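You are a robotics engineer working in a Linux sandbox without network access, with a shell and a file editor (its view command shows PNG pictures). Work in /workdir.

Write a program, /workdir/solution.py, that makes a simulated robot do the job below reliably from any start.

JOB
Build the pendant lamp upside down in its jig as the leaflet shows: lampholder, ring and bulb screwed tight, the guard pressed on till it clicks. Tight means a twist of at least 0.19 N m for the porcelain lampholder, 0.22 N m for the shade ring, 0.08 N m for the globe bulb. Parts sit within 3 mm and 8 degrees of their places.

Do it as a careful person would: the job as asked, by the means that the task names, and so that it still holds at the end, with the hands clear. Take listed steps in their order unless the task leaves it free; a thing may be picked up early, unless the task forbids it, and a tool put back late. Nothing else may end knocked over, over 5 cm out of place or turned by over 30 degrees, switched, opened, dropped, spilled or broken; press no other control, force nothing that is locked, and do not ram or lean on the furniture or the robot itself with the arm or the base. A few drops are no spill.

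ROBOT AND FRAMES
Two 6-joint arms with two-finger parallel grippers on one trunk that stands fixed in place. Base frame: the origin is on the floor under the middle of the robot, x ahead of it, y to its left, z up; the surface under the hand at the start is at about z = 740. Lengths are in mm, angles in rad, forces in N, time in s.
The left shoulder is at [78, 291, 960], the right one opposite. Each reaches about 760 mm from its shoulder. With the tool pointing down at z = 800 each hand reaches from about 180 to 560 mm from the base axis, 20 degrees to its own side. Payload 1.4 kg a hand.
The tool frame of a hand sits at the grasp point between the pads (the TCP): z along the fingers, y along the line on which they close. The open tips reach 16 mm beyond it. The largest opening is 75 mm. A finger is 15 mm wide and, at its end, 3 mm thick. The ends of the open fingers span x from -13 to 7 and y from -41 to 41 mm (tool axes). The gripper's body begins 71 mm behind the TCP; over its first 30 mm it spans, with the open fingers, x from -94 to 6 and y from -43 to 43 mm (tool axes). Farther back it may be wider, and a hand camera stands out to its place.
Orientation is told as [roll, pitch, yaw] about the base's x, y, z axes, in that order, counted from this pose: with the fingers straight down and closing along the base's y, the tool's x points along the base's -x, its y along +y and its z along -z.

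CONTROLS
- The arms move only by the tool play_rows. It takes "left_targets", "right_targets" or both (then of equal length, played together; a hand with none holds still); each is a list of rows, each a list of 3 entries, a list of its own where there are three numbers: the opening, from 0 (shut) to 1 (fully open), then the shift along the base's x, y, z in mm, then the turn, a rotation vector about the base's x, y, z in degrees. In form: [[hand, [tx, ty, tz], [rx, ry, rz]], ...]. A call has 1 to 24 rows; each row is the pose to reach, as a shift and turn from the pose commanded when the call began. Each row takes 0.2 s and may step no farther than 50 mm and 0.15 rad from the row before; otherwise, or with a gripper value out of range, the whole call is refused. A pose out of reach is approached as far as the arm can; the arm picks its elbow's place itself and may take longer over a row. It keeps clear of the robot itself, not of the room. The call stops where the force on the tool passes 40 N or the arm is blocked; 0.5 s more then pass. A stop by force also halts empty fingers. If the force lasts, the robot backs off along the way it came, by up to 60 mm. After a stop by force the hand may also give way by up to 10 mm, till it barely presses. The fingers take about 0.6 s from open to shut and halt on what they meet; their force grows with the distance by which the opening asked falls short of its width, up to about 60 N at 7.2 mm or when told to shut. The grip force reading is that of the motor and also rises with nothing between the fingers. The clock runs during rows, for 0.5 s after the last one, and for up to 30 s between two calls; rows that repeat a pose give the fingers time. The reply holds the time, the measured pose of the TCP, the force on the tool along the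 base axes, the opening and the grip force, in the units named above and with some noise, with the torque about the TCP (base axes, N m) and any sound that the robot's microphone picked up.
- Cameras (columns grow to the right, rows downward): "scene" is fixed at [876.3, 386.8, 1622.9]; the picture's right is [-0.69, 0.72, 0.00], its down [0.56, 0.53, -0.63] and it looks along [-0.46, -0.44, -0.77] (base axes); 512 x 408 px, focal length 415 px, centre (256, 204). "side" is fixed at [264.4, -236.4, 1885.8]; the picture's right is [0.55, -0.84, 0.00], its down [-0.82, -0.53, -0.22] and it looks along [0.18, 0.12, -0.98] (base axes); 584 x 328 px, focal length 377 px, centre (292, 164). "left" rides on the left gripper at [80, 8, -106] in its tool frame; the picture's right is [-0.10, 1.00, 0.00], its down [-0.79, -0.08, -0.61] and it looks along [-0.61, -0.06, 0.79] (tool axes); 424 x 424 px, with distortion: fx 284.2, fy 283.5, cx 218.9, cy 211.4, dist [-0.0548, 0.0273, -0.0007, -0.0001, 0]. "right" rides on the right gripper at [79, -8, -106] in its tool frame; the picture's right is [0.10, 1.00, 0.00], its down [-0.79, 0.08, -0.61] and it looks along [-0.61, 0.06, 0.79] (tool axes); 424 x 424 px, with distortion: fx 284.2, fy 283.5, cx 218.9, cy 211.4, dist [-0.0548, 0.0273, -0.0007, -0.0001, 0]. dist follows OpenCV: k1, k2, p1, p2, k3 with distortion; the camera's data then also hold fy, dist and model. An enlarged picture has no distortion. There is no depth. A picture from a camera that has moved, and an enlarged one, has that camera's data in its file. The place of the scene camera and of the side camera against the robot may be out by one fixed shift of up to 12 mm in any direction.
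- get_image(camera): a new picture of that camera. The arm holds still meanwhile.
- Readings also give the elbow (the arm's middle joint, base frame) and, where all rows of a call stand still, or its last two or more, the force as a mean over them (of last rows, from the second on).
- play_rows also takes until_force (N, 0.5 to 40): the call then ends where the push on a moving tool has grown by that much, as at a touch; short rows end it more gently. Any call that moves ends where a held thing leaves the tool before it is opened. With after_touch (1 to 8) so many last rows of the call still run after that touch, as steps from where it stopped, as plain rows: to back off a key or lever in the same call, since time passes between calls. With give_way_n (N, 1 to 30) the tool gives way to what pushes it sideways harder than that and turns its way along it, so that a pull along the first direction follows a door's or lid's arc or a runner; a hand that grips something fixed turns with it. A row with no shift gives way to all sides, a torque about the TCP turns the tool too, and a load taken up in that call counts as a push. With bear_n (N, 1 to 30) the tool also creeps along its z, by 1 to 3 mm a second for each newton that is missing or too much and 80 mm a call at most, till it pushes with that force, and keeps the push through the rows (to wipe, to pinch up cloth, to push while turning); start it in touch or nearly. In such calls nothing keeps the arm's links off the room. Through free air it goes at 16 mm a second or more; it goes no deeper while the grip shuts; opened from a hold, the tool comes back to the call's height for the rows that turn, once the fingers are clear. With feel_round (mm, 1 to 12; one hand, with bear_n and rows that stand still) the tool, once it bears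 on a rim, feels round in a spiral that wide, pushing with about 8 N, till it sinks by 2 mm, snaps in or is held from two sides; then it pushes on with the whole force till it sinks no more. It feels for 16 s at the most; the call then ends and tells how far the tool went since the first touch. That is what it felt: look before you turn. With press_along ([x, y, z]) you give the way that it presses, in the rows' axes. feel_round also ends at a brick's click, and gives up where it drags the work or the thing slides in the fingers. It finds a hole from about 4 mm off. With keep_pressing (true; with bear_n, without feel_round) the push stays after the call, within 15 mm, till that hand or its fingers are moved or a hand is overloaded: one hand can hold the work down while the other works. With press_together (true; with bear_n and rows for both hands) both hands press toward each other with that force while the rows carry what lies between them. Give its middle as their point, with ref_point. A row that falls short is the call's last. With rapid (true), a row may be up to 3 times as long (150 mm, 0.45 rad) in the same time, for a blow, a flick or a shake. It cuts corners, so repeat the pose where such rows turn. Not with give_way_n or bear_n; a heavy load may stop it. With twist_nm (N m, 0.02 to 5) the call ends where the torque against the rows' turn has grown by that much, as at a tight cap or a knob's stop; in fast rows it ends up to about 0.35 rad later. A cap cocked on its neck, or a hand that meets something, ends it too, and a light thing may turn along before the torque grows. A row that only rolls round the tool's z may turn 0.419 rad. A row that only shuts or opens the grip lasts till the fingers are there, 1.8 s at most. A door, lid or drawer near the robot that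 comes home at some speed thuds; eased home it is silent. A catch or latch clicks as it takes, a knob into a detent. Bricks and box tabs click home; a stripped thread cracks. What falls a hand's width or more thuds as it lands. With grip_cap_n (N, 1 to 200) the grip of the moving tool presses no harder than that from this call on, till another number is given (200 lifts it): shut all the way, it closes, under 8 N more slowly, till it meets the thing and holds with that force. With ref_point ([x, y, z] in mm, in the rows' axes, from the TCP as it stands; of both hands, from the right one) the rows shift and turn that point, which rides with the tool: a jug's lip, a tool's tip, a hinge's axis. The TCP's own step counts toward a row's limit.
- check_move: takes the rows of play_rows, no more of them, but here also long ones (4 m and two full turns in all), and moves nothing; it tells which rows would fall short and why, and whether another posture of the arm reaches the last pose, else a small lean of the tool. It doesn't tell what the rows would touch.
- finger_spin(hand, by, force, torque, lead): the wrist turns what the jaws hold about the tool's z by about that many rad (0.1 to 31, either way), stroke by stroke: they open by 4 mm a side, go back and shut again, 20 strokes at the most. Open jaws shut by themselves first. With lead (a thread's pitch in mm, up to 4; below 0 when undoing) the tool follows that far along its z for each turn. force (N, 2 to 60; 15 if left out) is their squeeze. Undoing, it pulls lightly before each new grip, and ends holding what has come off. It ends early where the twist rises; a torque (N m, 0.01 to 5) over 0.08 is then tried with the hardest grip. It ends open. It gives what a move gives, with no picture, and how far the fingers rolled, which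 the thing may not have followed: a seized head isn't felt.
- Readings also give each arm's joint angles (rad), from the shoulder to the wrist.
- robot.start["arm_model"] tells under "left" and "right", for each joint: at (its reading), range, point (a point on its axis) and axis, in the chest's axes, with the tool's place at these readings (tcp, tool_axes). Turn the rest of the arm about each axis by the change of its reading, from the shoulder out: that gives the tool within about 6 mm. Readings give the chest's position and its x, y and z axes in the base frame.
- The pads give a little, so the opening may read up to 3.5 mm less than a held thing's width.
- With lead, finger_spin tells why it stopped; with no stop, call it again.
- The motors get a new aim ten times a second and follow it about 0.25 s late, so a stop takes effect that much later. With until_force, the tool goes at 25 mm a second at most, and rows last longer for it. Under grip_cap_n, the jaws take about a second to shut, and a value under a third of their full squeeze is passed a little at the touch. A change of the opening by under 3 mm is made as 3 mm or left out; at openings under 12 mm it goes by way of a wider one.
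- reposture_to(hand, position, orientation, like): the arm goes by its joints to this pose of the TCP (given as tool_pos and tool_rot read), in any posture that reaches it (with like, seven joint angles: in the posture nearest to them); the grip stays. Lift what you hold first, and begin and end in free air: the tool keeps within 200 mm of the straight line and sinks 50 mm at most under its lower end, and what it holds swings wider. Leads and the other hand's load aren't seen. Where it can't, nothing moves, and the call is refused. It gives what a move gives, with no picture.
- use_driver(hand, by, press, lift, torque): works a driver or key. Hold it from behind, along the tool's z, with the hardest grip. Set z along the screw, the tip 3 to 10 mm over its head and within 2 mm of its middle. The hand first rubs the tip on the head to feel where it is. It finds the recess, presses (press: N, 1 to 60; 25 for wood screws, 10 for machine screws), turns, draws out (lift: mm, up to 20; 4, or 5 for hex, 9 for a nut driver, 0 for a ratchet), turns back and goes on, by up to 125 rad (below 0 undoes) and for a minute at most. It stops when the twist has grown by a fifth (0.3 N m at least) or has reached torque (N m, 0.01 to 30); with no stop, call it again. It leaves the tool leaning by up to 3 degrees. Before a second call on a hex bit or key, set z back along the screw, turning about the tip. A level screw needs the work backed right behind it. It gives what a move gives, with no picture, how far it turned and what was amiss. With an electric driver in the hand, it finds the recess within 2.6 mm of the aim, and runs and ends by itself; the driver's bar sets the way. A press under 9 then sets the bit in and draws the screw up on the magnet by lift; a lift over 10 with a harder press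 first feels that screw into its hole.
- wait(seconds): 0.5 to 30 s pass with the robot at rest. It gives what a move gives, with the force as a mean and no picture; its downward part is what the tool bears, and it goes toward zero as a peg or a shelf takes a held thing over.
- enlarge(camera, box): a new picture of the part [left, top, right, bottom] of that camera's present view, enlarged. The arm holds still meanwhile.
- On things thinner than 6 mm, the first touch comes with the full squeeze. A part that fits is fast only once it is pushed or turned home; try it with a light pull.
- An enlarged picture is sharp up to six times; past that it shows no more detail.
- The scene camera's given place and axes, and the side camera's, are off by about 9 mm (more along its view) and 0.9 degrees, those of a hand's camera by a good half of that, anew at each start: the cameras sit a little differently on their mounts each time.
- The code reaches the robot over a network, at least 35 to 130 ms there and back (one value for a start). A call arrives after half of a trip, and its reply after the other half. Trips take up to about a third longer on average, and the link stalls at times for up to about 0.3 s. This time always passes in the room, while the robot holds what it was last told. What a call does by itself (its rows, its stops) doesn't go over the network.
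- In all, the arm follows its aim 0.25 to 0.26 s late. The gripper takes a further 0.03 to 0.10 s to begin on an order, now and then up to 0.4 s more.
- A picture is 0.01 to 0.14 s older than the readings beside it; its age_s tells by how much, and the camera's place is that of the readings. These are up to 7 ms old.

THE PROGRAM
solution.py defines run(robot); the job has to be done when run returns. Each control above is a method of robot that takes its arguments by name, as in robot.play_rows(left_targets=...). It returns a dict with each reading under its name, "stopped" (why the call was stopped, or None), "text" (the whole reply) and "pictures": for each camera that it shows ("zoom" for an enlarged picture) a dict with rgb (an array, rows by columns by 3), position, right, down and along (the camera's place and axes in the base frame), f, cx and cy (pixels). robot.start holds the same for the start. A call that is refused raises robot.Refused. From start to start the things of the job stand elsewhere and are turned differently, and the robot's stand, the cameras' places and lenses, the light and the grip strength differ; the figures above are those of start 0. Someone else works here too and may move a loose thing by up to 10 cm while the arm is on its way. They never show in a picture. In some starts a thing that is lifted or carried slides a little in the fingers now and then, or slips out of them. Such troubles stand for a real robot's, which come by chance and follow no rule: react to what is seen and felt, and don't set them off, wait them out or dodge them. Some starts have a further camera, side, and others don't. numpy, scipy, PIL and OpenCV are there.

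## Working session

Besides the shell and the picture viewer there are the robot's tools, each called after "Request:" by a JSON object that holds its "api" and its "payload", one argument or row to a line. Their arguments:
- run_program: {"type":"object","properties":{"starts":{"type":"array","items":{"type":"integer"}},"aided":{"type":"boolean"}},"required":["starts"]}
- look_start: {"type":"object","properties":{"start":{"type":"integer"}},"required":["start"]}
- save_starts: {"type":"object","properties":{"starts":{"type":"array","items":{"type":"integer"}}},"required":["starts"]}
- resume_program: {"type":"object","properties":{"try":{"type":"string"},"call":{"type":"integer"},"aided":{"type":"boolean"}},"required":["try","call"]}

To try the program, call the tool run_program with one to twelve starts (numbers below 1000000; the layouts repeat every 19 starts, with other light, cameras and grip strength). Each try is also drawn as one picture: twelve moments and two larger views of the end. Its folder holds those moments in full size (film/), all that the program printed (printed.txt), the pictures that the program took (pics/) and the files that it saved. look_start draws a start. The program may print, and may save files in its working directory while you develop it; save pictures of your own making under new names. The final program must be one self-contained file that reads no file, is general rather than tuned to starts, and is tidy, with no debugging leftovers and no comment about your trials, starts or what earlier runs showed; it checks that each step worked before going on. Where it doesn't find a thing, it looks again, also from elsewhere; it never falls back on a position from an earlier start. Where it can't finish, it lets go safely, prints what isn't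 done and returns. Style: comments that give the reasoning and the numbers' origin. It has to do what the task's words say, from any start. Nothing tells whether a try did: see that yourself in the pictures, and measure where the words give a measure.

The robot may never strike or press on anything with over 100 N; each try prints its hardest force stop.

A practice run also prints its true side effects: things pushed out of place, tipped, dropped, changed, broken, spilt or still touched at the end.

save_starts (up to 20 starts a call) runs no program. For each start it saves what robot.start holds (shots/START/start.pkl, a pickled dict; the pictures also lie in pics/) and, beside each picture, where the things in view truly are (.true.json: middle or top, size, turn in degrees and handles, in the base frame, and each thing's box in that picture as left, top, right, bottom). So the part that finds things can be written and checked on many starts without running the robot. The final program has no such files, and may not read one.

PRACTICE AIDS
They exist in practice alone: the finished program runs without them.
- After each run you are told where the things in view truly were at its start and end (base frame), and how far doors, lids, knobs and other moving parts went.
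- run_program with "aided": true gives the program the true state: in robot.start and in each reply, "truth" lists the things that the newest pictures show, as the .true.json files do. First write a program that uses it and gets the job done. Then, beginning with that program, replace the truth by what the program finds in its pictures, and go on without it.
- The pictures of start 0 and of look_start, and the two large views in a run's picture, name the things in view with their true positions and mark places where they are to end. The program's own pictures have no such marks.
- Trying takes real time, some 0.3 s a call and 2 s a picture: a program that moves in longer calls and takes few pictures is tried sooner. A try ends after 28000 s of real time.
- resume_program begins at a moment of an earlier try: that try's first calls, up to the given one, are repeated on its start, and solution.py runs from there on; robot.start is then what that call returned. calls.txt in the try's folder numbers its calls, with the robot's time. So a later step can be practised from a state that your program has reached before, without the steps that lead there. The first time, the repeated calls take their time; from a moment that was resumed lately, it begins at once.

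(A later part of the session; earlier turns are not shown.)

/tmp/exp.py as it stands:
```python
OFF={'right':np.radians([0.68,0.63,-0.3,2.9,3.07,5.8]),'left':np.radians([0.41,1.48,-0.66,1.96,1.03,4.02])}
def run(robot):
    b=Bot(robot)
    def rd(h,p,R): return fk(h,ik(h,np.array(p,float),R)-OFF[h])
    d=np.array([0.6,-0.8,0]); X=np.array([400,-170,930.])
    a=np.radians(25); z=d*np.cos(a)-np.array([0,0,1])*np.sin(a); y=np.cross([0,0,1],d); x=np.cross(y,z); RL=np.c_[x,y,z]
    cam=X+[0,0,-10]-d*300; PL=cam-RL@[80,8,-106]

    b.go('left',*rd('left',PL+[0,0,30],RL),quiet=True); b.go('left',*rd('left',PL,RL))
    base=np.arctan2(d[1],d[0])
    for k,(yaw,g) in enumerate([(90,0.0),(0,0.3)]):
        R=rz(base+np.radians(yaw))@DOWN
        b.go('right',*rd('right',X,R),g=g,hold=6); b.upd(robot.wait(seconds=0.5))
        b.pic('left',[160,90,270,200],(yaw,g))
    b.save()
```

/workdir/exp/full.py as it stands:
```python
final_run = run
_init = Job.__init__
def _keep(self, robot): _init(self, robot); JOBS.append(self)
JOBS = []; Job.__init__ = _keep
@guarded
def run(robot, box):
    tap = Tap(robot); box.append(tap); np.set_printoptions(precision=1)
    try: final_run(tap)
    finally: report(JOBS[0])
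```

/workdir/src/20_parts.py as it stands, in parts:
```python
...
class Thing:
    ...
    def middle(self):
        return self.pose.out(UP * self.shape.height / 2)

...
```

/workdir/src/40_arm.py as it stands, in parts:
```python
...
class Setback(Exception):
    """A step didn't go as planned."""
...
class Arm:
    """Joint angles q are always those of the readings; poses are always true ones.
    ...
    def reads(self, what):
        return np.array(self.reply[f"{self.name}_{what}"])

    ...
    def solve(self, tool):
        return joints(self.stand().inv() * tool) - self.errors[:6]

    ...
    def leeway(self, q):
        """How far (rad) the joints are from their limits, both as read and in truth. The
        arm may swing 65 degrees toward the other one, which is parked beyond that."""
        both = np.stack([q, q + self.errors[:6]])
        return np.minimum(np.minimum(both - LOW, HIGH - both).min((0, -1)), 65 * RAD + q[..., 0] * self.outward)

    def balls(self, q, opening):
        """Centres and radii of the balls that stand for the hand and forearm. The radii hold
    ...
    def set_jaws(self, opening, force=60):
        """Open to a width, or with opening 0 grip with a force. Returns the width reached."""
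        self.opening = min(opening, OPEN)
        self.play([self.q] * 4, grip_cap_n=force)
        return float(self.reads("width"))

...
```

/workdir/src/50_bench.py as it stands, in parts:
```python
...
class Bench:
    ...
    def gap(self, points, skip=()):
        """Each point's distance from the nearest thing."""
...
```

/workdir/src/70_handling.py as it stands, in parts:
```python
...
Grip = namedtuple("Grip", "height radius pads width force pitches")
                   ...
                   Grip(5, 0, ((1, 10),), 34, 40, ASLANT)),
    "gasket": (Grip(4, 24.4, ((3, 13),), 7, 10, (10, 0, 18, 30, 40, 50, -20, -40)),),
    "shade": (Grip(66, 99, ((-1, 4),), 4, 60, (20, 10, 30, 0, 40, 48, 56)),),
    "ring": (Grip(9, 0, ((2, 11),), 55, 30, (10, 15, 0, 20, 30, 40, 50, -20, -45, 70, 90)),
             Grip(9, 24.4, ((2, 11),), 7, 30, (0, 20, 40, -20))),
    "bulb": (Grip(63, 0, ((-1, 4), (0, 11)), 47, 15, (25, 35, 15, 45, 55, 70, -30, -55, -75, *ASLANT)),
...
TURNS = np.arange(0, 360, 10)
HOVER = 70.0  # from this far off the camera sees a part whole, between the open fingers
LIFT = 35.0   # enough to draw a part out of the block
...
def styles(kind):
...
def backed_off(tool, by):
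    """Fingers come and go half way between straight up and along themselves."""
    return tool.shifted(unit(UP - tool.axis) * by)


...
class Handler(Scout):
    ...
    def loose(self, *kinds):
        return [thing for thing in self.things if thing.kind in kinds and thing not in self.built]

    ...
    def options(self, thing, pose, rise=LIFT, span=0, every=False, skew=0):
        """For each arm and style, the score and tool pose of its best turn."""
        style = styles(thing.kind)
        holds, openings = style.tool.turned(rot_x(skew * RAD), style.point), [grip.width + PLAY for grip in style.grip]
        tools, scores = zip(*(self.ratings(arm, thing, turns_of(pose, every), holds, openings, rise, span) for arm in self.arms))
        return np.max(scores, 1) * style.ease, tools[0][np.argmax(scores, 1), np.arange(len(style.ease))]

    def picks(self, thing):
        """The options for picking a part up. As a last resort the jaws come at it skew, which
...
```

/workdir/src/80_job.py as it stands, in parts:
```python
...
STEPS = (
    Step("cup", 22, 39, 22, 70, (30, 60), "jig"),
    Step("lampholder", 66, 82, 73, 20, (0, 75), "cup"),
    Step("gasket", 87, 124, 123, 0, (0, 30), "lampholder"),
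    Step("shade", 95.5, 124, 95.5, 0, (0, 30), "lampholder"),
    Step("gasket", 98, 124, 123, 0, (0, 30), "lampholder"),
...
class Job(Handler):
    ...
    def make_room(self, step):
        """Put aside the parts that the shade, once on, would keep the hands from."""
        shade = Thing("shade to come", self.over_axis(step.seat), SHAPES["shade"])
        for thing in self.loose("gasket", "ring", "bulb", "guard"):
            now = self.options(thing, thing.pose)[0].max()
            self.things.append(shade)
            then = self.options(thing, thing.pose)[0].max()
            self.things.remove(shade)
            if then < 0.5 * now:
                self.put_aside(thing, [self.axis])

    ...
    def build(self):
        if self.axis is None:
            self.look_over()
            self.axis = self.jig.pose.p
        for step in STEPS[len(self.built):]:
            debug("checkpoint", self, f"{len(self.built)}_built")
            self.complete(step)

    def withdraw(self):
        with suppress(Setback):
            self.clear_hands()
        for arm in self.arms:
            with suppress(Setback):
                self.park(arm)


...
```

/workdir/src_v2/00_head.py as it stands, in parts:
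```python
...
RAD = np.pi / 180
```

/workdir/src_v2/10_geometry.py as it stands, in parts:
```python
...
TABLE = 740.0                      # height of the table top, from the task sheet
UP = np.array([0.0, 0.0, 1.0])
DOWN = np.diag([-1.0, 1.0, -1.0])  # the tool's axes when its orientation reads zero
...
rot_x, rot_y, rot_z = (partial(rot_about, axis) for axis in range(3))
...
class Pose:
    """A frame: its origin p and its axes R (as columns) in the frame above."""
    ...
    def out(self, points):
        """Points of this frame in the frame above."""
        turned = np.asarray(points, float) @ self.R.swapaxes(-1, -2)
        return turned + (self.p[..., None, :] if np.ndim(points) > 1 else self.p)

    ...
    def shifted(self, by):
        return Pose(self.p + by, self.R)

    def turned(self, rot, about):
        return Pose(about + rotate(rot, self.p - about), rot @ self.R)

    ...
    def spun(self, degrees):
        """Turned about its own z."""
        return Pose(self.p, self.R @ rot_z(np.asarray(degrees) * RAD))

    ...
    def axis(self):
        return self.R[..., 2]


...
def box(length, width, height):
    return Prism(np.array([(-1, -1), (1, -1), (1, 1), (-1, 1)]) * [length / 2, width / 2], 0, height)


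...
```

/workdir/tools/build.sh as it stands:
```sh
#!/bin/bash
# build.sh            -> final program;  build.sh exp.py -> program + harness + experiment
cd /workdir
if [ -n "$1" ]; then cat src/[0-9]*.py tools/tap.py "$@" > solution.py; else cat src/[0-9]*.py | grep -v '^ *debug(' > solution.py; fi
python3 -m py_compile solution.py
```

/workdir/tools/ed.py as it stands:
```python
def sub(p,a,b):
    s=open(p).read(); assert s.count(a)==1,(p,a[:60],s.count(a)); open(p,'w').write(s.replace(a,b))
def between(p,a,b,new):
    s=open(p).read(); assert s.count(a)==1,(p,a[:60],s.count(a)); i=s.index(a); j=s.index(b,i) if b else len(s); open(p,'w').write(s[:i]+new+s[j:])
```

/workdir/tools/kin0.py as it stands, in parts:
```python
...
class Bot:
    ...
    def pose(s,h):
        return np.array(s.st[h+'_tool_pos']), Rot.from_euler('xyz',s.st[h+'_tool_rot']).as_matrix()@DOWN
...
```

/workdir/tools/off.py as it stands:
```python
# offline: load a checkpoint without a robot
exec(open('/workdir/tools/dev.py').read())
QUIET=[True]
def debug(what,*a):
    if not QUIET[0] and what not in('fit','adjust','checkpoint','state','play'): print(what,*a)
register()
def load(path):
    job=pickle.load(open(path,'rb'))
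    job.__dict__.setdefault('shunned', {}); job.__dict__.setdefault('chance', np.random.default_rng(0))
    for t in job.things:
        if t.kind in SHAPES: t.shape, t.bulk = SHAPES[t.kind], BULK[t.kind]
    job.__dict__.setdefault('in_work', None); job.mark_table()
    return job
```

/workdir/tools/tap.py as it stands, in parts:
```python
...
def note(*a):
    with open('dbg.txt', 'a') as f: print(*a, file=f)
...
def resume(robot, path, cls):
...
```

```bash
cd /workdir; cat > /tmp/t.py <<'EOF'
exec(open('/workdir/tools/off.py').read())
job=load('/workdir/runs/039_start51/state_2_built.pkl'); step=STEPS[2]
g=min(job.loose('gasket'),key=lambda t:t.middle[1]); arm=job.builder
g.pose=Pose([156,-353,TABLE])
for pitch in (-60,-50,-40,-30,-20,0,20,40,60):
  for skew in (0,-15,15,-28,28):
    best=None
    for side in (-24.4,24.4):
        tool = Pose([0, side, 4], rot_y(-pitch * RAD) @ DOWN); hold=Pose(tool.out([-3,0,-13]),tool.R).turned(rot_x(skew*RAD),tool.p)
        tools=g.pose.spun(TURNS)*hold
        way=[tools, backed_off(tools, 20), backed_off(tools, HOVER), tools.shifted(UP * LIFT)]
        q=np.array([arm.solve(t) for t in way]); lee=arm.leeway(q).min(0)
        for i in np.nonzero(lee>0.03)[0]:
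            c,r=arm.balls(q[:3,i],np.full(3,23.)); gap=job.gap(c)-r; fl=(c[...,2]-r-TABLE)
            m=min(gap.min(),fl.min()*5)
            if best is None or m>best[0]:
                k=np.unravel_index(gap.argmin(),gap.shape); best=(round(m,1),TURNS[i],side,round(lee[i],2),'gap',round(gap.min(),1),k,c[k].round(),'floor',round(fl.min(),1))
    if best and best[0]>-12: print(pitch,skew,best)
EOF
python3 /tmp/t.py 2>&1 | sed 's/np.float64//g; s/np.int64//g'
```

```text
-30 0 ((-4.1), (40), -24.4, (0.51), 'gap', (-0.2), ((0), (18)), array([ 174., -351.,  744.]), 'floor', (-0.8))
-20 0 ((-0.3), (40), -24.4, (0.38), 'gap', (0.3), ((0), (18)), array([ 174., -351.,  747.]), 'floor', (-0.1))
0 -15 ((-7.9), (270), 24.4, (0.39), 'gap', (-5.3), ((0), (30)), array([ 173., -439.,  829.]), 'floor', (-1.6))
0 15 ((-7.9), (50), -24.4, (0.38), 'gap', (-6.8), ((0), (50)), array([ 305., -385.,  900.]), 'floor', (-1.6))
20 -15 ((-11.6), (260), 24.4, (0.32), 'gap', (-8.5), ((0), (30)), array([ 170., -410.,  853.]), 'floor', (-2.3))
20 15 ((-11.6), (80), -24.4, (0.12), 'gap', (-9.2), ((0), (41)), array([ 169., -375.,  827.]), 'floor', (-2.3))
```

```bash
cd /workdir; cat > /tmp/t.py <<'EOF'
import glob,re,numpy as np
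for f in sorted(glob.glob('/workdir/runs/03[1-9]*/dbg.txt')):
    if '035' in f: continue
    L=open(f).read().split('\n')
    for i,l in enumerate(L):
        m=re.match(r"SETBACK the (\w+) isn't where",l)
        if not m: continue
        k=m[1]
        def pos(rng):
            for j in rng:
                g=re.match(r'fit#\d+ \w+ '+k+r' ([\d.]+) \d+ \[([^\]]*)\]',L[j])
                if g and float(g[1])>0.78: return np.array(g[2].split(),float)
        a,b=pos(range(i,0,-1)),pos(range(i,len(L)))
        print(f.split('/')[-2],k,a,b,None if b is None else ((b-a)[:2].round(),round(np.linalg.norm((b-a)[:2]))),L[i-2][:40],'|',L[i-1][:40])
EOF
python3 /tmp/t.py
```

```text
032_start5 gasket [ 379.5 -437.9  740.3] [ 301.1 -420.9  740. ] (array([-78.,  17.]), 80) fit#55 right gasket 1.0 475 [ 379.5 -437 | fit#56 right gasket 0.02 326 [ 391.9 -42
033_start18 cup [ 345.4 -231.6  740.2] [ 470.1 -141.6  766.7] (array([125.,  90.]), 154) hop cup right 0 20 1.0 None | fit#30 right cup 0.21 270 [ 360.4 -226.2
033_start18 gasket [ 367.5 -423.2  775.8] [ 367.5 -410.3  740.8] (array([ 0., 13.]), 13) hop gasket right 0 18 1.46 None | fit#90 right gasket 0.7 459 [ 367.8 -407
034_start5 bulb [ 382.  -114.6  747.6] [ 415.1 -174.   749.9] (array([ 33., -59.]), 68) hop bulb right 0 -90 pick 0.51 cost 3.18 | fit#87 right bulb 0.08 185 [ 361.1 -112.
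034_start6 cup [ 394.8 -247.1  740. ] [ 447.5 -128.1  747.8] (array([ 53., 119.]), 130) hop cup right 0 20 pick 1.00 cost 1.00 N | fit#32 right cup 0.08 251 [ 405.2 -234. 
039_start51 gasket [ 205.7 -340.9  740.8] [ 237.6 -244.9  740.6] (array([32., 96.]), 101) fit#50 right gasket 0.99 476 [ 205.7 -34 | fit#51 right gasket 0.08 354 [ 201.9 -34
039_start54 shade [ 644.2 -151.7  771.9] [ 674.4 -140.5  738.2] (array([30., 11.]), 32) hop shade right 0 20 pick 0.98 cost 1.01 | fit#69 right shade 0.53 258 [ 670.3 -138
```

```bash
cd /workdir; cat > /tmp/e.py <<'EOF'
exec(open('/workdir/tools/ed.py').read())
H='src/70_handling.py'
sub(H,'((3, 13),), 7, 10, (10, 0, 18, 30, 40, 50, -20, -40))','((3, 13), (-2, 13)), 7, 10, (10, 0, 18, 30, 40, 50, -15, -28, -40))')
sub(H,'Grip(9, 24.4, ((2, 11),), 7, 30, (0, 20, 40, -20))','Grip(9, 24.4, ((2, 11),), 7, 30, (0, 20, 40, -20, -40))')
EOF
python3 /tmp/e.py
cat > /tmp/t.py <<'EOF'
exec(open('/workdir/tools/off.py').read())
job=load('/workdir/runs/039_start51/state_2_built.pkl'); step=STEPS[2]
g=min(job.loose('gasket'),key=lambda t:t.middle[1]); r=job.loose('ring')[0]
for t,xs,ys in ((g,(180,165,156,145,130,115),(-400,-350,-300,-260)),(r,(0,50,100,140),(-460,-440,-420,-400,-385))):
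  k=t.pose
  for x in xs:
    row=[]
    for y in ys:
        t.pose=Pose([x,y,TABLE]); s,_=job.picks(t); i=np.unravel_index(s.argmax(),s.shape); row.append(f'{s.max():.2f}/{styles(t.kind).pitch[i[1]]}')
    print(t.kind,x,row)
  t.pose=k
EOF
python3 /tmp/t.py; cat tools/mc3.py
```

```text
gasket 180 ['0.86/0', '0.56/-15', '0.56/-15', '0.53/-15']
gasket 165 ['0.27/-15', '0.27/-15', '0.27/-15', '0.27/-15']
gasket 156 ['0.02/-28', '0.02/-28', '0.02/-28', '0.02/-28']
gasket 145 ['0.00/10', '0.00/10', '0.00/10', '0.00/10']
gasket 130 ['0.00/10', '0.00/10', '0.00/10', '0.00/10']
gasket 115 ['0.00/10', '0.00/10', '0.00/10', '0.00/10']
ring 0 ['0.75/-20', '0.75/-20', '0.00/10', '0.00/10', '0.00/10']
ring 50 ['0.75/-20', '0.05/-20', '0.00/10', '0.00/10', '0.00/10']
ring 100 ['0.33/20', '0.01/0', '0.00/10', '0.00/10', '0.00/10']
ring 140 ['0.28/20', '0.01/0', '0.00/10', '0.00/10', '0.00/10']
# toppled / displaced parts: mc3.py layouts steps n
exec(open('/workdir/tools/mc.py').read().split("if __name__")[0]); exec(open('/workdir/tools/top.py').read())
import io,contextlib
def case(l,k,seed,verbose=False):
    job=load(STATES[l]); job.__class__=Dry; job.rng=rng=np.random.default_rng([l,k,seed]); job.chance=np.random.default_rng(seed); job.truth=None; job.shove=[]
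    for a in job.arms: a._w=75.; a._q=a.posture(*PARKED)
    for s in STEPS[:k]:
        t=min(job.loose(s.kind),key=lambda t:norm(t.middle-job.axis)); t.pose=job.over_axis(s.seat); job.built.append(t)
    if k>3:  # as make_room would have left it
        for t in job.loose(*GRIPS):
            if norm((t.middle-job.axis)[:2])<150: t.pose=job.stages(t,[job.axis])[0]
    step=STEPS[k]; t=min(job.loose(step.kind),key=lambda t:norm(t.middle-job.axis))
    for _ in range(500):
        spot=t.middle+(job.axis-t.middle)*rng.choice([0,0,rng.uniform()])+rng.normal(0,45,3); spot[2]=TABLE
        pose=resting(t.kind,spot,rng.choice([x for x in LEANS.get(t.kind,(0,)) if x!=180]),rng.uniform(0,360))
        if job.gap(pose.out(t.bulk.skin),[t]).min()>0 and job.table.distance(spot+UP*20)<30: break
    t.pose=pose; hops=[]; im=top(job,[t.middle],f'{l} {k} {seed}')
    def mk(s,hop,thing): hops.append(thing.kind[:2]+hop.arm.name[0].upper()+str(styles(thing.kind).pitch[hop.style])); return Job.make(s,hop,thing)
    Dry.make=mk; buf=io.StringIO(); res='ok'; t0=time.time(); info=(t.middle.round()[:2],int(angle_between(pose.axis,UP)),int(min(a.range_of(t.middle) for a in job.arms)))
    if verbose: return job,t,step
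    with contextlib.redirect_stdout(buf):
        try: job.attempt(step)
        except Setback as e: res='FAIL '+str(e); cv2.imwrite(f'/tmp/mc_{l}_{k}_{seed}.png',im)
        except Exception: res='EXC '+traceback.format_exc()[-900:]
    print(l,k,seed,step.kind,res,f'{time.time()-t0:.0f}s',*info,' '.join(hops),*set(buf.getvalue().split('\n')),flush=True)
if __name__=='__main__':
    for seed in eval(sys.argv[3]):
        for l in eval(sys.argv[1]):
            for k in eval(sys.argv[2]): case(l,k,seed)
```

```bash
cd /workdir; cat > exp/r1.py <<'EOF'
@guarded
def run(robot, box):
    job, tap = resume(robot, '/workdir/runs/039_start51/state_2_built.pkl', Job); box.append(tap)
    np.set_printoptions(precision=1)
    job.build(); job.withdraw()
EOF
tools/build.sh exp/r1.py
```

```text
(no output)
```

Request:
{"api": "resume_program", "payload": {
  "try": "runs/039_start51",
  "call": 252
}}

```text
start 51: the program ran to its end; ended at 1177 s after 272 calls; force stops 0; side effects: none; picture: runs/040_start51/film.png
truly, at the start (base frame, mm): socket cup middle [405.0, -219.0, 770.0], turned 153.0 degrees; shade gasket middle [242.0, -243.0, 744.0], turned 136.0 degrees; dome shade middle [695.0, -153.0, 777.0], turned -65.0 degrees; shade gasket middle [211.0, -339.0, 744.0], turned 114.0 degrees; porcelain lampholder middle [602.0, 13.0, 769.0], turned -85.0 degrees; shade ring middle [53.0, -479.0, 747.0], turned -118.0 degrees; globe bulb middle [594.0, -321.0, 759.0], turned -24.0 degrees; wire guard middle [170.0, -601.0, 771.0], turned -128.0 degrees; parts block middle [414.0, -88.0, 755.0], turned -135.0 degrees; lamp leaflet middle [603.0, -599.0, 873.0], turned -141.0 degrees
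truly, at the end (base frame, mm): socket cup middle [346.0, -375.0, 792.0], turned 100.0 degrees; shade gasket middle [347.0, -375.0, 831.0], turned 79.0 degrees; dome shade middle [345.0, -375.0, 873.0], turned 13.0 degrees; shade gasket middle [161.0, -353.0, 744.0], turned 121.0 degrees; porcelain lampholder middle [346.0, -375.0, 835.0], turned -132.0 degrees; shade ring middle [53.0, -479.0, 747.0], turned -118.0 degrees; globe bulb middle [559.0, -312.0, 759.0], turned -112.0 degrees; wire guard middle [170.0, -601.0, 771.0], turned -128.0 degrees; parts block middle [414.0, -88.0, 755.0], turned -135.0 degrees
Setback: the gasket isn't where it was.
Setback: no hand can take the gasket where it has to go.
Setback: no hand can take the gasket where it has to go.
Setback: no hand can take the gasket where it has to go.
Setback: no hand can take the gasket where it has to go.
Setback: no hand can take the gasket where it has to go.
EXC
```

```bash
cd /workdir; grep -v '^h[0-9]\|^hold\|^bring' runs/040_start51/dbg.txt | cut -c1-150 | head -60
```

```text
CHECKPOINT 2_built after call 252
hop gasket right 0 0 pick 0.86 cost 1.26 None
fit#1 right gasket 0.99 481 [ 205.8 -340.7  740.9] [ 0.2  0.5 57.3]
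fit#2 right gasket 0.09 386 [ 199.  -334.7  740.6] [-0.   0.4 57.3]
SETBACK the gasket isn't where it was
fit#3 right gasket 0.25 111 [ 230.1 -214.8  758.9] [ 39.  -41.7   5. ]
fit#4 right gasket 0.99 319 [ 237.1 -245.2  742.3] [ 0.2  0.3 57.3]
fit#5 right gasket 0.99 293 [ 236.9 -245.3  741.9] [ 0.6  0.3 57.3]
fit#6 right gasket 0.96 161 [ 153.7 -354.3  742. ] [ 0.7  2.  57.3]
hop gasket right 0 10 pick 1.00 cost 1.13 None
fit#7 right gasket 1.0 475 [ 238.6 -244.3  740.6] [-0.2 -0.3 57.3]
fit#8 right gasket 1.0 434 [ 237.6 -244.7  740.9] [-0.1 -0.2 57.3]
grip gasket 6.5 42.2
fit#9 right gasket 1.0 345 [ 239.2 -242.1  775.3] [-0.  -0.3 57.3]
fit#10 right gasket 0.96 327 [ 341.3 -377.2  901.7] [-0.2  0.1 57.3]
fit#11 right lampholder 0.99 271 [ 343.  -378.6  806.9] [-0.4  0.3 57.3]
sight lampholder [ 0.8 -0.5  0.9]
fit#12 right gasket 0.98 340 [ 342.7 -379.3  880. ] [-0.2  0.1 57.3]
fit#13 right gasket 0.98 346 [ 341.3 -378.5  863.6] [-0.1 -0.3 57.3]
lowered [-1.3 -0.2 -0.3] [-0.1 -0.3 57.3]
CHECKPOINT 2_on after call 290
fit#14 right gasket 0.96 192 [ 344.  -378.9  827.9] [-1.3  1.1 57.3]
on lamp gasket True [ 2.1 -1.   0.9] [-1.3  1.1 57.3]
SEATED gasket [ 2.1 -1.   0.9] [-1.3  1.1 57.3]
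CHECKPOINT 3_built after call 291
hop bulb right 0 -55 pick 0.75 cost 2.66 (array([ 575., -353.,  753.]), array([-0.5,  0.9,  0.2]))
fit#15 right bulb 0.99 193 [ 629.2 -307.3  751.8] [-51.2 -23.7  10.1]
fit#16 right bulb 0.96 183 [ 628.1 -305.8  751.8] [-50.9 -24.2  10.5]
grip bulb 45.1 11.0
fit#17 right bulb 0.99 100 [ 624.4 -301.5  783.7] [-48.7 -28.2  11. ]
fit#18 right bulb 0.99 100 [ 569.8 -354.9  790.4] [-22.1  52.    9.7]
set down [-0.2 -1.5 -1. ] [-0.4  0.1  4.5]
hop shade right 0 20 pick 0.05 cost 2.45 None
fit#19 right shade 0.93 282 [ 696.6 -159.4  740.2] [-0.6 -0.3 57.3]
fit#20 right shade 0.86 264 [ 695.9 -159.8  740.5] [-0.5 -0.1 57.3]
grip shade 3.8 51.2
fit#21 right shade 0.82 196 [ 697.  -162.6  789.3] [-11.   -2.4  56.2]
fit#22 right shade 0.93 202 [ 344.9 -378.8  902.9] [ 0.3  0.3 57.3]
fit#23 right lampholder 0 0
sight lampholder [0. 0. 0.]
fit#24 right shade 0.92 202 [ 342.5 -377.8  879.4] [-0.4 -0.2 57.3]
fit#25 right shade 0.86 149 [ 342.2 -378.2  835.8] [-0.3  0.4 57.3]
lowered [ 0.3 -0.3  0.3] [-0.3  0.4 57.3]
CHECKPOINT 3_on after call 333
fit#26 right shade 0.93 209 [ 343.5 -378.7  833.3] [-0.   0.2 57.3]
on lamp shade True [ 1.6 -0.9 -2.2] [-0.   0.2 57.3]
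SEATED shade [ 1.6 -0.9 -2.2] [-0.   0.2 57.3]
CHECKPOINT 4_built after call 334
SETBACK no hand can take the gasket where it has to go
fit#27 right gasket 0.98 255 [ 154.1 -355.   742.6] [ 0.6  0.7 57.3]
SETBACK no hand can take the gasket where it has to go
fit#28 right gasket 0.34 114 [ 166.8 -319.1  766.3] [-38.8 -39.1  15.9]
fit#29 right gasket 0 0
fit#30 right gasket 0.98 253 [ 154.3 -355.   742.6] [ 0.6  0.8 57.3]
SETBACK no hand can take the gasket where it has to go
fit#31 right gasket 0.3 178 [ 183.4 -348.4  759.8] [-49.7  28.4   1.9]
fit#32 right gasket 0 0
fit#33 right gasket 0.98 261 [ 153.9 -354.8  742.5] [ 0.6  0.7 57.3]
SETBACK no hand can take the gasket where it has to go
fit#34 right gasket 0.98 253 [ 154.3 -354.7  742.7] [ 0.6  0.8 57.3]
```

```bash
cd /workdir; tail -22 runs/040_start51/dbg.txt | cut -c1-150; cat > /tmp/t.py <<'EOF'
exec(open('/workdir/tools/off.py').read())
for st in ('3_built','4_built'):
  job=load(f'/workdir/runs/040_start51/state_{st}.pkl')
  g=job.loose('gasket')[0]; arm=job.builder
  for z in (740,742.6):
    g.pose=Pose([154,-355,z]); s,_=job.picks(g); print(st,z,s.max())
g.pose=Pose([154,-355,TABLE])
for pitch in (-50,-40,-28,-15,0,20):
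  for skew in (0,-15,15,-28,28):
    best=None
    for side in (-24.4,24.4):
        tool = Pose([0, side, 4], rot_y(-pitch * RAD) @ DOWN); hold=Pose(tool.out([2,0,-13]),tool.R).turned(rot_x(skew*RAD),tool.p)
        tools=g.pose.spun(TURNS)*hold
        way=[tools, backed_off(tools, 20), backed_off(tools, HOVER), tools.shifted(UP * LIFT)]
        q=np.array([arm.solve(t) for t in way]); lee=arm.leeway(q).min(0)
        for i in np.nonzero(lee>0.03)[0]:
            c,r=arm.balls(q[:3,i],np.full(3,23.)); gap=job.gap(c)-r-np.array([0,1,8])[:,None]; fl=(c[...,2]-r-TABLE)
            m=min(gap.min(),fl.min()*5)
            if best is None or m>best[0]:
                k=np.unravel_index(gap.argmin(),gap.shape); best=(round(m,1),TURNS[i],side,round(lee[i],2),'gap',round(gap.min(),1),k,c[k].round(),r[k[1]],'floor',round(fl.min(),1))
    if best and best[0]>-15: print(pitch,skew,best)
EOF
python3 /tmp/t.py 2>&1 | sed 's/np.float64//g; s/np.int64//g'
```

```text
fit#30 right gasket 0.98 253 [ 154.3 -355.   742.6] [ 0.6  0.8 57.3]
SETBACK no hand can take the gasket where it has to go
fit#31 right gasket 0.3 178 [ 183.4 -348.4  759.8] [-49.7  28.4   1.9]
fit#32 right gasket 0 0
fit#33 right gasket 0.98 261 [ 153.9 -354.8  742.5] [ 0.6  0.7 57.3]
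SETBACK no hand can take the gasket where it has to go
fit#34 right gasket 0.98 253 [ 154.3 -354.7  742.7] [ 0.6  0.8 57.3]
SETBACK no hand can take the gasket where it has to go
Traceback (most recent call last):
  File "solution.py", line 1945, in run
    try: f(robot, box)
         ~^^^^^^^^^^^^
  File "solution.py", line 1953, in run
    job.build(); job.withdraw()
    ~~~~~~~~~^^
  File "solution.py", line 1848, in build
    self.complete(step)
    ~~~~~~~~~~~~~^^^^^^
  File "solution.py", line 1840, in complete
    raise Setback(f"the {step.kind} couldn't be fitted")
lamp.Setback: the gasket couldn't be fitted

3_built 740 0.0
3_built 742.6 0.02444059529589732
4_built 740 0.0
4_built 742.6 0.0
-28 0 ((-7.8), (60), -24.4, (0.35), 'gap', (-7.8), ((0), (41)), array([ 171., -317.,  813.]), (16.35), 'floor', (1.7))
-28 -15 ((-12.2), (40), -24.4, (0.36), 'gap', (-12.2), ((1), (50)), array([ 307., -250.,  874.]), (48.0), 'floor', (-1.6))
-28 15 ((-8.2), (80), -24.4, (0.39), 'gap', (-3.2), ((0), (41)), array([ 175., -317.,  818.]), (16.35), 'floor', (-1.6))
-15 15 ((-13.4), (90), -24.4, (0.27), 'gap', (-13.4), ((0), (32)), array([ 165., -256.,  806.]), (16.35), 'floor', (-1.7))
```

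```bash
cd /workdir; cat > /tmp/e.py <<'EOF'
exec(open('/workdir/tools/ed.py').read())
J='src/80_job.py'
sub(J,'now = self.options(thing, thing.pose)[0].max()','now = self.picks(thing)[0].max()')
sub(J,'then = self.options(thing, thing.pose)[0].max()','then = self.picks(thing)[0].max()')
EOF
python3 /tmp/e.py
cat > exp/drop2.py <<'EOF'
# opens the jaws once per step, some rows after the part was gripped
_play = Arm.play; DONE = set(); RNG = []; LEFT = {}
def play(self, path, **how):
    job = JOBS[0]; key = len(job.built)
    if self.held and job.axis is not None and key not in DONE and self.held.kind == STEPS[key].kind and not how:
        if not RNG: RNG.append(np.random.default_rng(int(abs(job.axis[0] * 1000))))
        if key not in LEFT: LEFT[key] = RNG[0].integers(3, 22)
        if LEFT[key] < len(path):
            DONE.add(key); _play(self, np.array(path)[:LEFT[key] + 1])
            note('INJECT', self.held.kind, self.held.middle - job.axis)
            kind, self.held = self.held.kind, None
            self.set_jaws(self.reads('width') + 12); self.set_jaws(0)
            raise Setback(f'the {kind} was let fall')
        LEFT[key] -= len(path)
    return _play(self, path, **how)
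Arm.play = play
EOF
tools/build.sh exp/full.py exp/drop2.py
```

```text
(no output)
```

Request:
{"api": "run_program", "payload": {
  "starts": [57,60,62,64]
}}

```text
start 57: the program ran to its end; ended at 1667 s after 743 calls; force stops 0; side effects: none; picture: runs/041_start57/film.png
truly, at the start (base frame, mm): socket cup middle [639.0, -93.0, 770.0], turned 78.0 degrees; shade gasket middle [409.0, -232.0, 744.0], turned 119.0 degrees; dome shade middle [618.0, 181.0, 777.0], turned 174.0 degrees; shade gasket middle [363.0, -524.0, 744.0], turned -69.0 degrees; porcelain lampholder middle [445.0, 287.0, 769.0], turned 33.0 degrees; shade ring middle [354.0, -641.0, 747.0], turned -98.0 degrees; globe bulb middle [464.0, -32.0, 759.0], turned 37.0 degrees; wire guard middle [533.0, -555.0, 771.0], turned -175.0 degrees; parts block middle [355.0, 30.0, 755.0], turned -90.0 degrees
truly, at the end (base frame, mm): socket cup middle [510.0, -220.0, 792.0], turned -30.0 degrees; shade gasket middle [509.0, -220.0, 831.0], turned 85.0 degrees; dome shade middle [509.0, -220.0, 873.0], turned 160.0 degrees; shade gasket middle [510.0, -220.0, 842.0], turned -72.0 degrees; porcelain lampholder middle [510.0, -220.0, 835.0], turned 28.0 degrees; shade ring middle [510.0, -220.0, 853.0], turned -102.0 degrees; globe bulb middle [510.0, -220.0, 883.0], turned -139.0 degrees; wire guard middle [509.0, -220.0, 934.0], turned -167.0 degrees
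Setback: the cup was let fall.
Setback: the lampholder was let fall.
Setback: the lampholder has slipped out of the fingers.
Setback: the gasket was let fall.
Setback: the shade was let fall.
Setback: the gasket has slipped out of the fingers.
Setback: the ring was let fall.
Setback: the bulb was let fall.
Setback: the guard was let fall.
Setback: the guard has slipped out of the fingers.
The lamp is built.

start 60: the program ran to its end; ended at 1039 s after 441 calls; force stops 0; side effects: lamp cup on the floor; picture: runs/041_start60/film.png
truly, at the start (base frame, mm): socket cup middle [406.0, -269.0, 767.0], turned 9.0 degrees; shade gasket middle [490.0, -384.0, 744.0], turned 46.0 degrees; dome shade middle [652.0, 38.0, 777.0], turned -85.0 degrees; shade gasket middle [382.0, -182.0, 744.0], turned -74.0 degrees; porcelain lampholder middle [465.0, 210.0, 769.0], turned -125.0 degrees; shade ring middle [383.0, -561.0, 747.0], turned -110.0 degrees; globe bulb middle [541.0, -125.0, 759.0], turned 83.0 degrees; wire guard middle [564.0, -568.0, 771.0], turned -1.0 degrees; parts block middle [405.0, -20.0, 755.0], turned -90.0 degrees
truly, at the end (base frame, mm): shade gasket middle [490.0, -384.0, 744.0], turned 46.0 degrees; dome shade middle [652.0, 38.0, 777.0], turned -85.0 degrees; shade gasket middle [381.0, -157.0, 744.0], turned -91.0 degrees; porcelain lampholder middle [465.0, 210.0, 769.0], turned -125.0 degrees; shade ring middle [383.0, -561.0, 747.0], turned -110.0 degrees; globe bulb middle [541.0, -125.0, 759.0], turned 83.0 degrees; wire guard middle [533.0, -656.0, 771.0], turned 0.0 degrees; oak floor sample middle [400.0, 770.0, 748.0], turned -98.0 degrees
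truly, parts that move: brown mailer right inner wall turns from 90 (shut) to 0 (open) degrees: 0 at the start, 0 to 0 on the way, 0 at the end
Setback: the cup was let fall.
Setback: the cup isn't to be seen.
Setback: the cup isn't to be seen.
Setback: the cup isn't to be seen.
Setback: the cup isn't to be seen.
Setback: the cup isn't to be seen.
Giving up: the cup couldn't be fitted. Not done: cup, lampholder, gasket, shade, gasket, ring, bulb, guard

start 62: the program ran to its end; ended at 1933 s after 866 calls; force stops 0; side effects: none; picture: runs/041_start62/film.png
truly, at the start (base frame, mm): socket cup middle [590.0, -250.0, 770.0], turned 7.0 degrees; shade gasket middle [373.0, -439.0, 744.0], turned 101.0 degrees; dome shade middle [759.0, -88.0, 777.0], turned 21.0 degrees; shade gasket middle [223.0, -389.0, 744.0], turned -168.0 degrees; porcelain lampholder middle [645.0, 88.0, 769.0], turned 18.0 degrees; shade ring middle [305.0, -331.0, 747.0], turned -55.0 degrees; globe bulb middle [399.0, -155.0, 759.0], turned 74.0 degrees; wire guard middle [268.0, -628.0, 771.0], turned -126.0 degrees; parts block middle [520.0, -53.0, 755.0], turned -135.0 degrees
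truly, at the end (base frame, mm): socket cup middle [453.0, -340.0, 792.0], turned -15.0 degrees; shade gasket middle [453.0, -339.0, 831.0], turned 62.0 degrees; dome shade middle [453.0, -339.0, 873.0], turned 27.0 degrees; porcelain lampholder middle [453.0, -340.0, 835.0], turned -151.0 degrees; shade ring middle [453.0, -340.0, 853.0], turned -109.0 degrees; globe bulb middle [453.0, -340.0, 883.0], turned 54.0 degrees; wire guard middle [453.0, -339.0, 934.0], turned -121.0 degrees
Setback: the cup was let fall.
Setback: the lampholder was let fall.
Setback: the lampholder isn't where it was.
Setback: the lampholder isn't in the fingers as it should be.
Setback: the lampholder isn't in the fingers as it should be.
Setback: the gasket was let fall.
Setback: the shade was let fall.
Setback: the gasket was let fall.
Setback: the ring was let fall.
Setback: the bulb was let fall.
Setback: the guard was let fall.
The lamp is built.

start 64: the program ran to its end; ended at 2030 s after 836 calls; force stops 0; side effects: lamp holder broken; picture: runs/041_start64/film.png
truly, at the start (base frame, mm): socket cup middle [494.0, -301.0, 770.0], turned 46.0 degrees; shade gasket middle [356.0, -171.0, 744.0], turned 31.0 degrees; dome shade middle [713.0, -199.0, 777.0], turned 22.0 degrees; shade gasket middle [266.0, -307.0, 744.0], turned 6.0 degrees; porcelain lampholder middle [627.0, -17.0, 769.0], turned -26.0 degrees; shade ring middle [61.0, -494.0, 747.0], turned -97.0 degrees; globe bulb middle [537.0, -441.0, 759.0], turned -82.0 degrees; wire guard middle [250.0, -594.0, 771.0], turned -155.0 degrees; parts block middle [484.0, -88.0, 755.0], turned -135.0 degrees
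truly, at the end (base frame, mm): socket cup middle [418.0, -375.0, 792.0], turned 46.0 degrees; shade gasket middle [356.0, -171.0, 744.0], turned 31.0 degrees; dome shade middle [713.0, -199.0, 777.0], turned 22.0 degrees; shade gasket middle [266.0, -307.0, 744.0], turned 6.0 degrees; porcelain lampholder middle [10102.0, -7785.0, -59995.0], turned -67.0 degrees; shade ring middle [61.0, -494.0, 747.0], turned -97.0 degrees; globe bulb middle [537.0, -441.0, 759.0], turned -82.0 degrees; wire guard middle [250.0, -594.0, 771.0], turned -155.0 degrees
Setback: the cup was let fall.
Setback: the lampholder was let fall.
Setback: the lampholder isn't to be seen.
Setback: the lampholder isn't to be seen.
Setback: the lampholder isn't to be seen.
Setback: no hand can take the lampholder where it has to go.
Setback: the lampholder isn't to be seen.
Setback: no hand can take the lampholder where it has to go.
Setback: no hand can take the lampholder where it has to go.
Setback: the lampholder isn't to be seen.
Giving up: the lampholder couldn't be fitted. Not done: lampholder, gasket, shade, gasket, ring, bulb, guard
```

```bash
cd /workdir; for r in 60 64; do echo == $r; sed -n '/CHECKPOINT 0_built/,$p' runs/041_start$r/dbg.txt | grep -v '^fit.* 0 0$\|^h[0-9]\|^  [a-z]' | cut -c1-170 | head -48; done
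```

```text
== 60
CHECKPOINT 0_built after call 119
hop cup right 0 60 pick 0.82 cost 1.20 None
fit#30 right cup 0.94 263 [ 386.5 -245.3  768.5] [  7.9 -56.7  -0.6]
fit#31 right cup 0.94 265 [ 386.1 -243.7  768.7] [  8.2 -56.7  -0.6]
grip cup 53.1 41.6
INJECT cup [-155.7    4.5   53.8]
   ! right stopped: None | heard: thud F [-0.8  0.4 -0.2] M [ 0.  -0.1 -0. ] w 0.0
SETBACK the cup was let fall
fit#32 right cup 0.51 151 [613.7  28.7 798.2] [-43.2 -15.  -34.6]
fit#34 right cup 0.58 256 [ 805.4 -290.2  753.5] [-6.8  5.3 56.6]
fit#35 right cup 0.5 233 [ 798.6 -282.6  755.2] [-2.7 -8.7 56.6]
SETBACK the cup isn't to be seen
fit#40 right cup 0.5 111 [627.   16.3 792.3] [-40.  -23.3 -33.8]
fit#45 right cup 0.44 148 [ 740.2 -451.6  803.3] [ 41.7  28.4 -27.1]
SETBACK the cup isn't to be seen
fit#49 right cup 0.51 112 [581.3 -27.5 785.8] [ 27.9  46.4 -18.7]
fit#51 right cup 0.5 98 [584.7   7.8 770.8] [ 53.8   2.6 -19.4]
fit#52 right cup 0.65 101 [601.5 -29.1 775.8] [ 44.2  30.9 -19.4]
SETBACK the cup isn't to be seen
fit#58 right cup 0.06 120 [546.1 -12.8 804.4] [ 27.5 -36.4 -34.7]
fit#60 right cup 0.58 94 [611.8 -36.6 805.9] [ 27.8  23.3 -44.4]
fit#62 right cup 0.34 236 [ 237.4 -266.3  738.7] [-43.1 -14.6  34.8]
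SETBACK the cup isn't to be seen
fit#66 right cup 0.33 238 [ 797.8 -288.3  742.3] [ 8.6 -0.3 56.7]
SETBACK the cup isn't to be seen
left dq [-0.1  0.1  0.   1.9  1.3  4. ] B [ 0.6  1.2 -1.3] [ 0.7 -0.3] cam [ 0.   3.4 -2.8] [-0.1 -0.1  0. ]
right dq [0.3 0.6 0.3 2.6 3.  5.4] B [-0.6 -1.2  0.6] [ 0.1 -0. ] cam [  1.7   4.7 -10.8] [ 0.2  0.  -0.1]
residual rms [1.1 1.3 0.8 0.6 0.8 0.4] max [3.2 4.1 2.  1.7 2.3 0.7]
== 64
CHECKPOINT 0_built after call 126
hop cup right 0 30 pick 1.00 cost 1.00 None
fit#34 right cup 0.97 363 [ 484.3 -304.8  740.2] [-0.  -0.1 57.3]
fit#35 right cup 0.95 373 [ 483.4 -305.3  740.2] [ 0.  -0.1 57.3]
grip cup 52.8 41.5
fit#36 right cup 0.96 334 [ 480.4 -304.6  772.8] [ 0.5 -0.1 57.3]
hold cup [ 0.8 -0.2 -1.2] [-0.1  0.1 57.3]
bring 0.9984122434340582
INJECT cup [68.2 63.7 73.6]
SETBACK the cup was let fall
fit#37 right cup 0.94 301 [ 456.4 -307.8  784.8] [-55.8  13.2   0.1]
hop cup right 0 -35 pick 0.39 cost 2.79 (array([ 465., -270.,  740.]), array([0., 0., 1.]))
fit#38 right cup 0.99 437 [ 453.7 -306.3  785.6] [-55.8  13.   -0. ]
fit#39 right cup 0.95 337 [ 452.9 -308.9  785.6] [-55.7  13.3   0.3]
grip cup 53.2 41.6
fit#40 right cup 0.99 269 [ 450.7 -310.1  817.3] [-55.6  13.7   1.5]
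hold cup [-0.6 -0.9 -0.2] [ 1.   0.3 57.3]
bring 0.9946895915626892
fit#41 right cup 0.99 270 [ 468.1 -269.6  778.6] [ 0.2  0.6 57.3]
hold cup [ 0.9 -0.5 -0.6] [ 1.7 -0.9 57.3]
set down [ 0.6 -2.1  0.1] [-2.3 -1.2  4.3]
hop cup right 0 30 pick 1.00 cost 1.00 None
fit#42 right cup 0.98 367 [ 467.3 -270.6  740. ] [ 0.2 -0.2 57.3]
fit#43 right cup 0.97 395 [ 466.9 -269.5  740.1] [ 0.3 -0.2 57.3]
grip cup 53.2 40.7
fit#44 right cup 0.95 341 [ 467.6 -270.8  771.9] [ 1.1  0.1 57.3]
hold cup [ 0.3 -1.4 -0.5] [ 0.2 -0.2 57.3]
bring 0.9970810762536673
fit#45 right cup 0.94 331 [ 405.5 -374.   817.1] [ 0.3  0.3 57.3]
hold cup [ 0.7  1.  -0.4] [ 0.   0.2 57.3]
hexagon [ 0.3 49.2  0.3 56.9  0.9 11.   0.9 11.8  0.8 12.5  0.3 34.2]
fit#46 right jig 0.99 310 [ 407.3 -377.   740.6] [-0.1 -0.  57.3]
sight jig [ 0.2 -0.   0.6]
fit#47 right cup 0.93 320 [ 406.  -377.4  794.1] [ 0.3  0.  57.3]
hold cup [ 0.3  0.  -0.4] [-0.   0.  57.3]
fit#48 right cup 0.99 299 [ 407.1 -377.   763.3] [ 0.4  0.1 57.3]
hold cup [-0.1 -0.1  0.4] [ 0.2 -0.  57.3]
lowered [-0.2 -0.1  0.7] [ 0.4  0.1 57.3]
CHECKPOINT 0_on after call 186
fit#49 right cup 0.97 313 [ 407.7 -377.8  762.3] [ 0.1 -0.  57.3]
on lamp cup True [ 0.6 -0.9  0.3] [ 0.1 -0.  57.3]
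SEATED cup [ 0.6 -0.9  0.3] [ 0.1 -0.  57.3]
CHECKPOINT 1_built after call 187
hop lampholder right 0 40 pick 0.86 cost 1.13 None
fit#50 right lampholder 0.99 309 [621.2 -20.5 741.1] [-0.3 -0.5 57.3]
fit#51 right lampholder 0.99 326 [621.4 -20.9 740.7] [-0.3 -0.4 57.3]
grip lampholder 39.5 30.1
INJECT lampholder [213.5 355.9  60.3]
```

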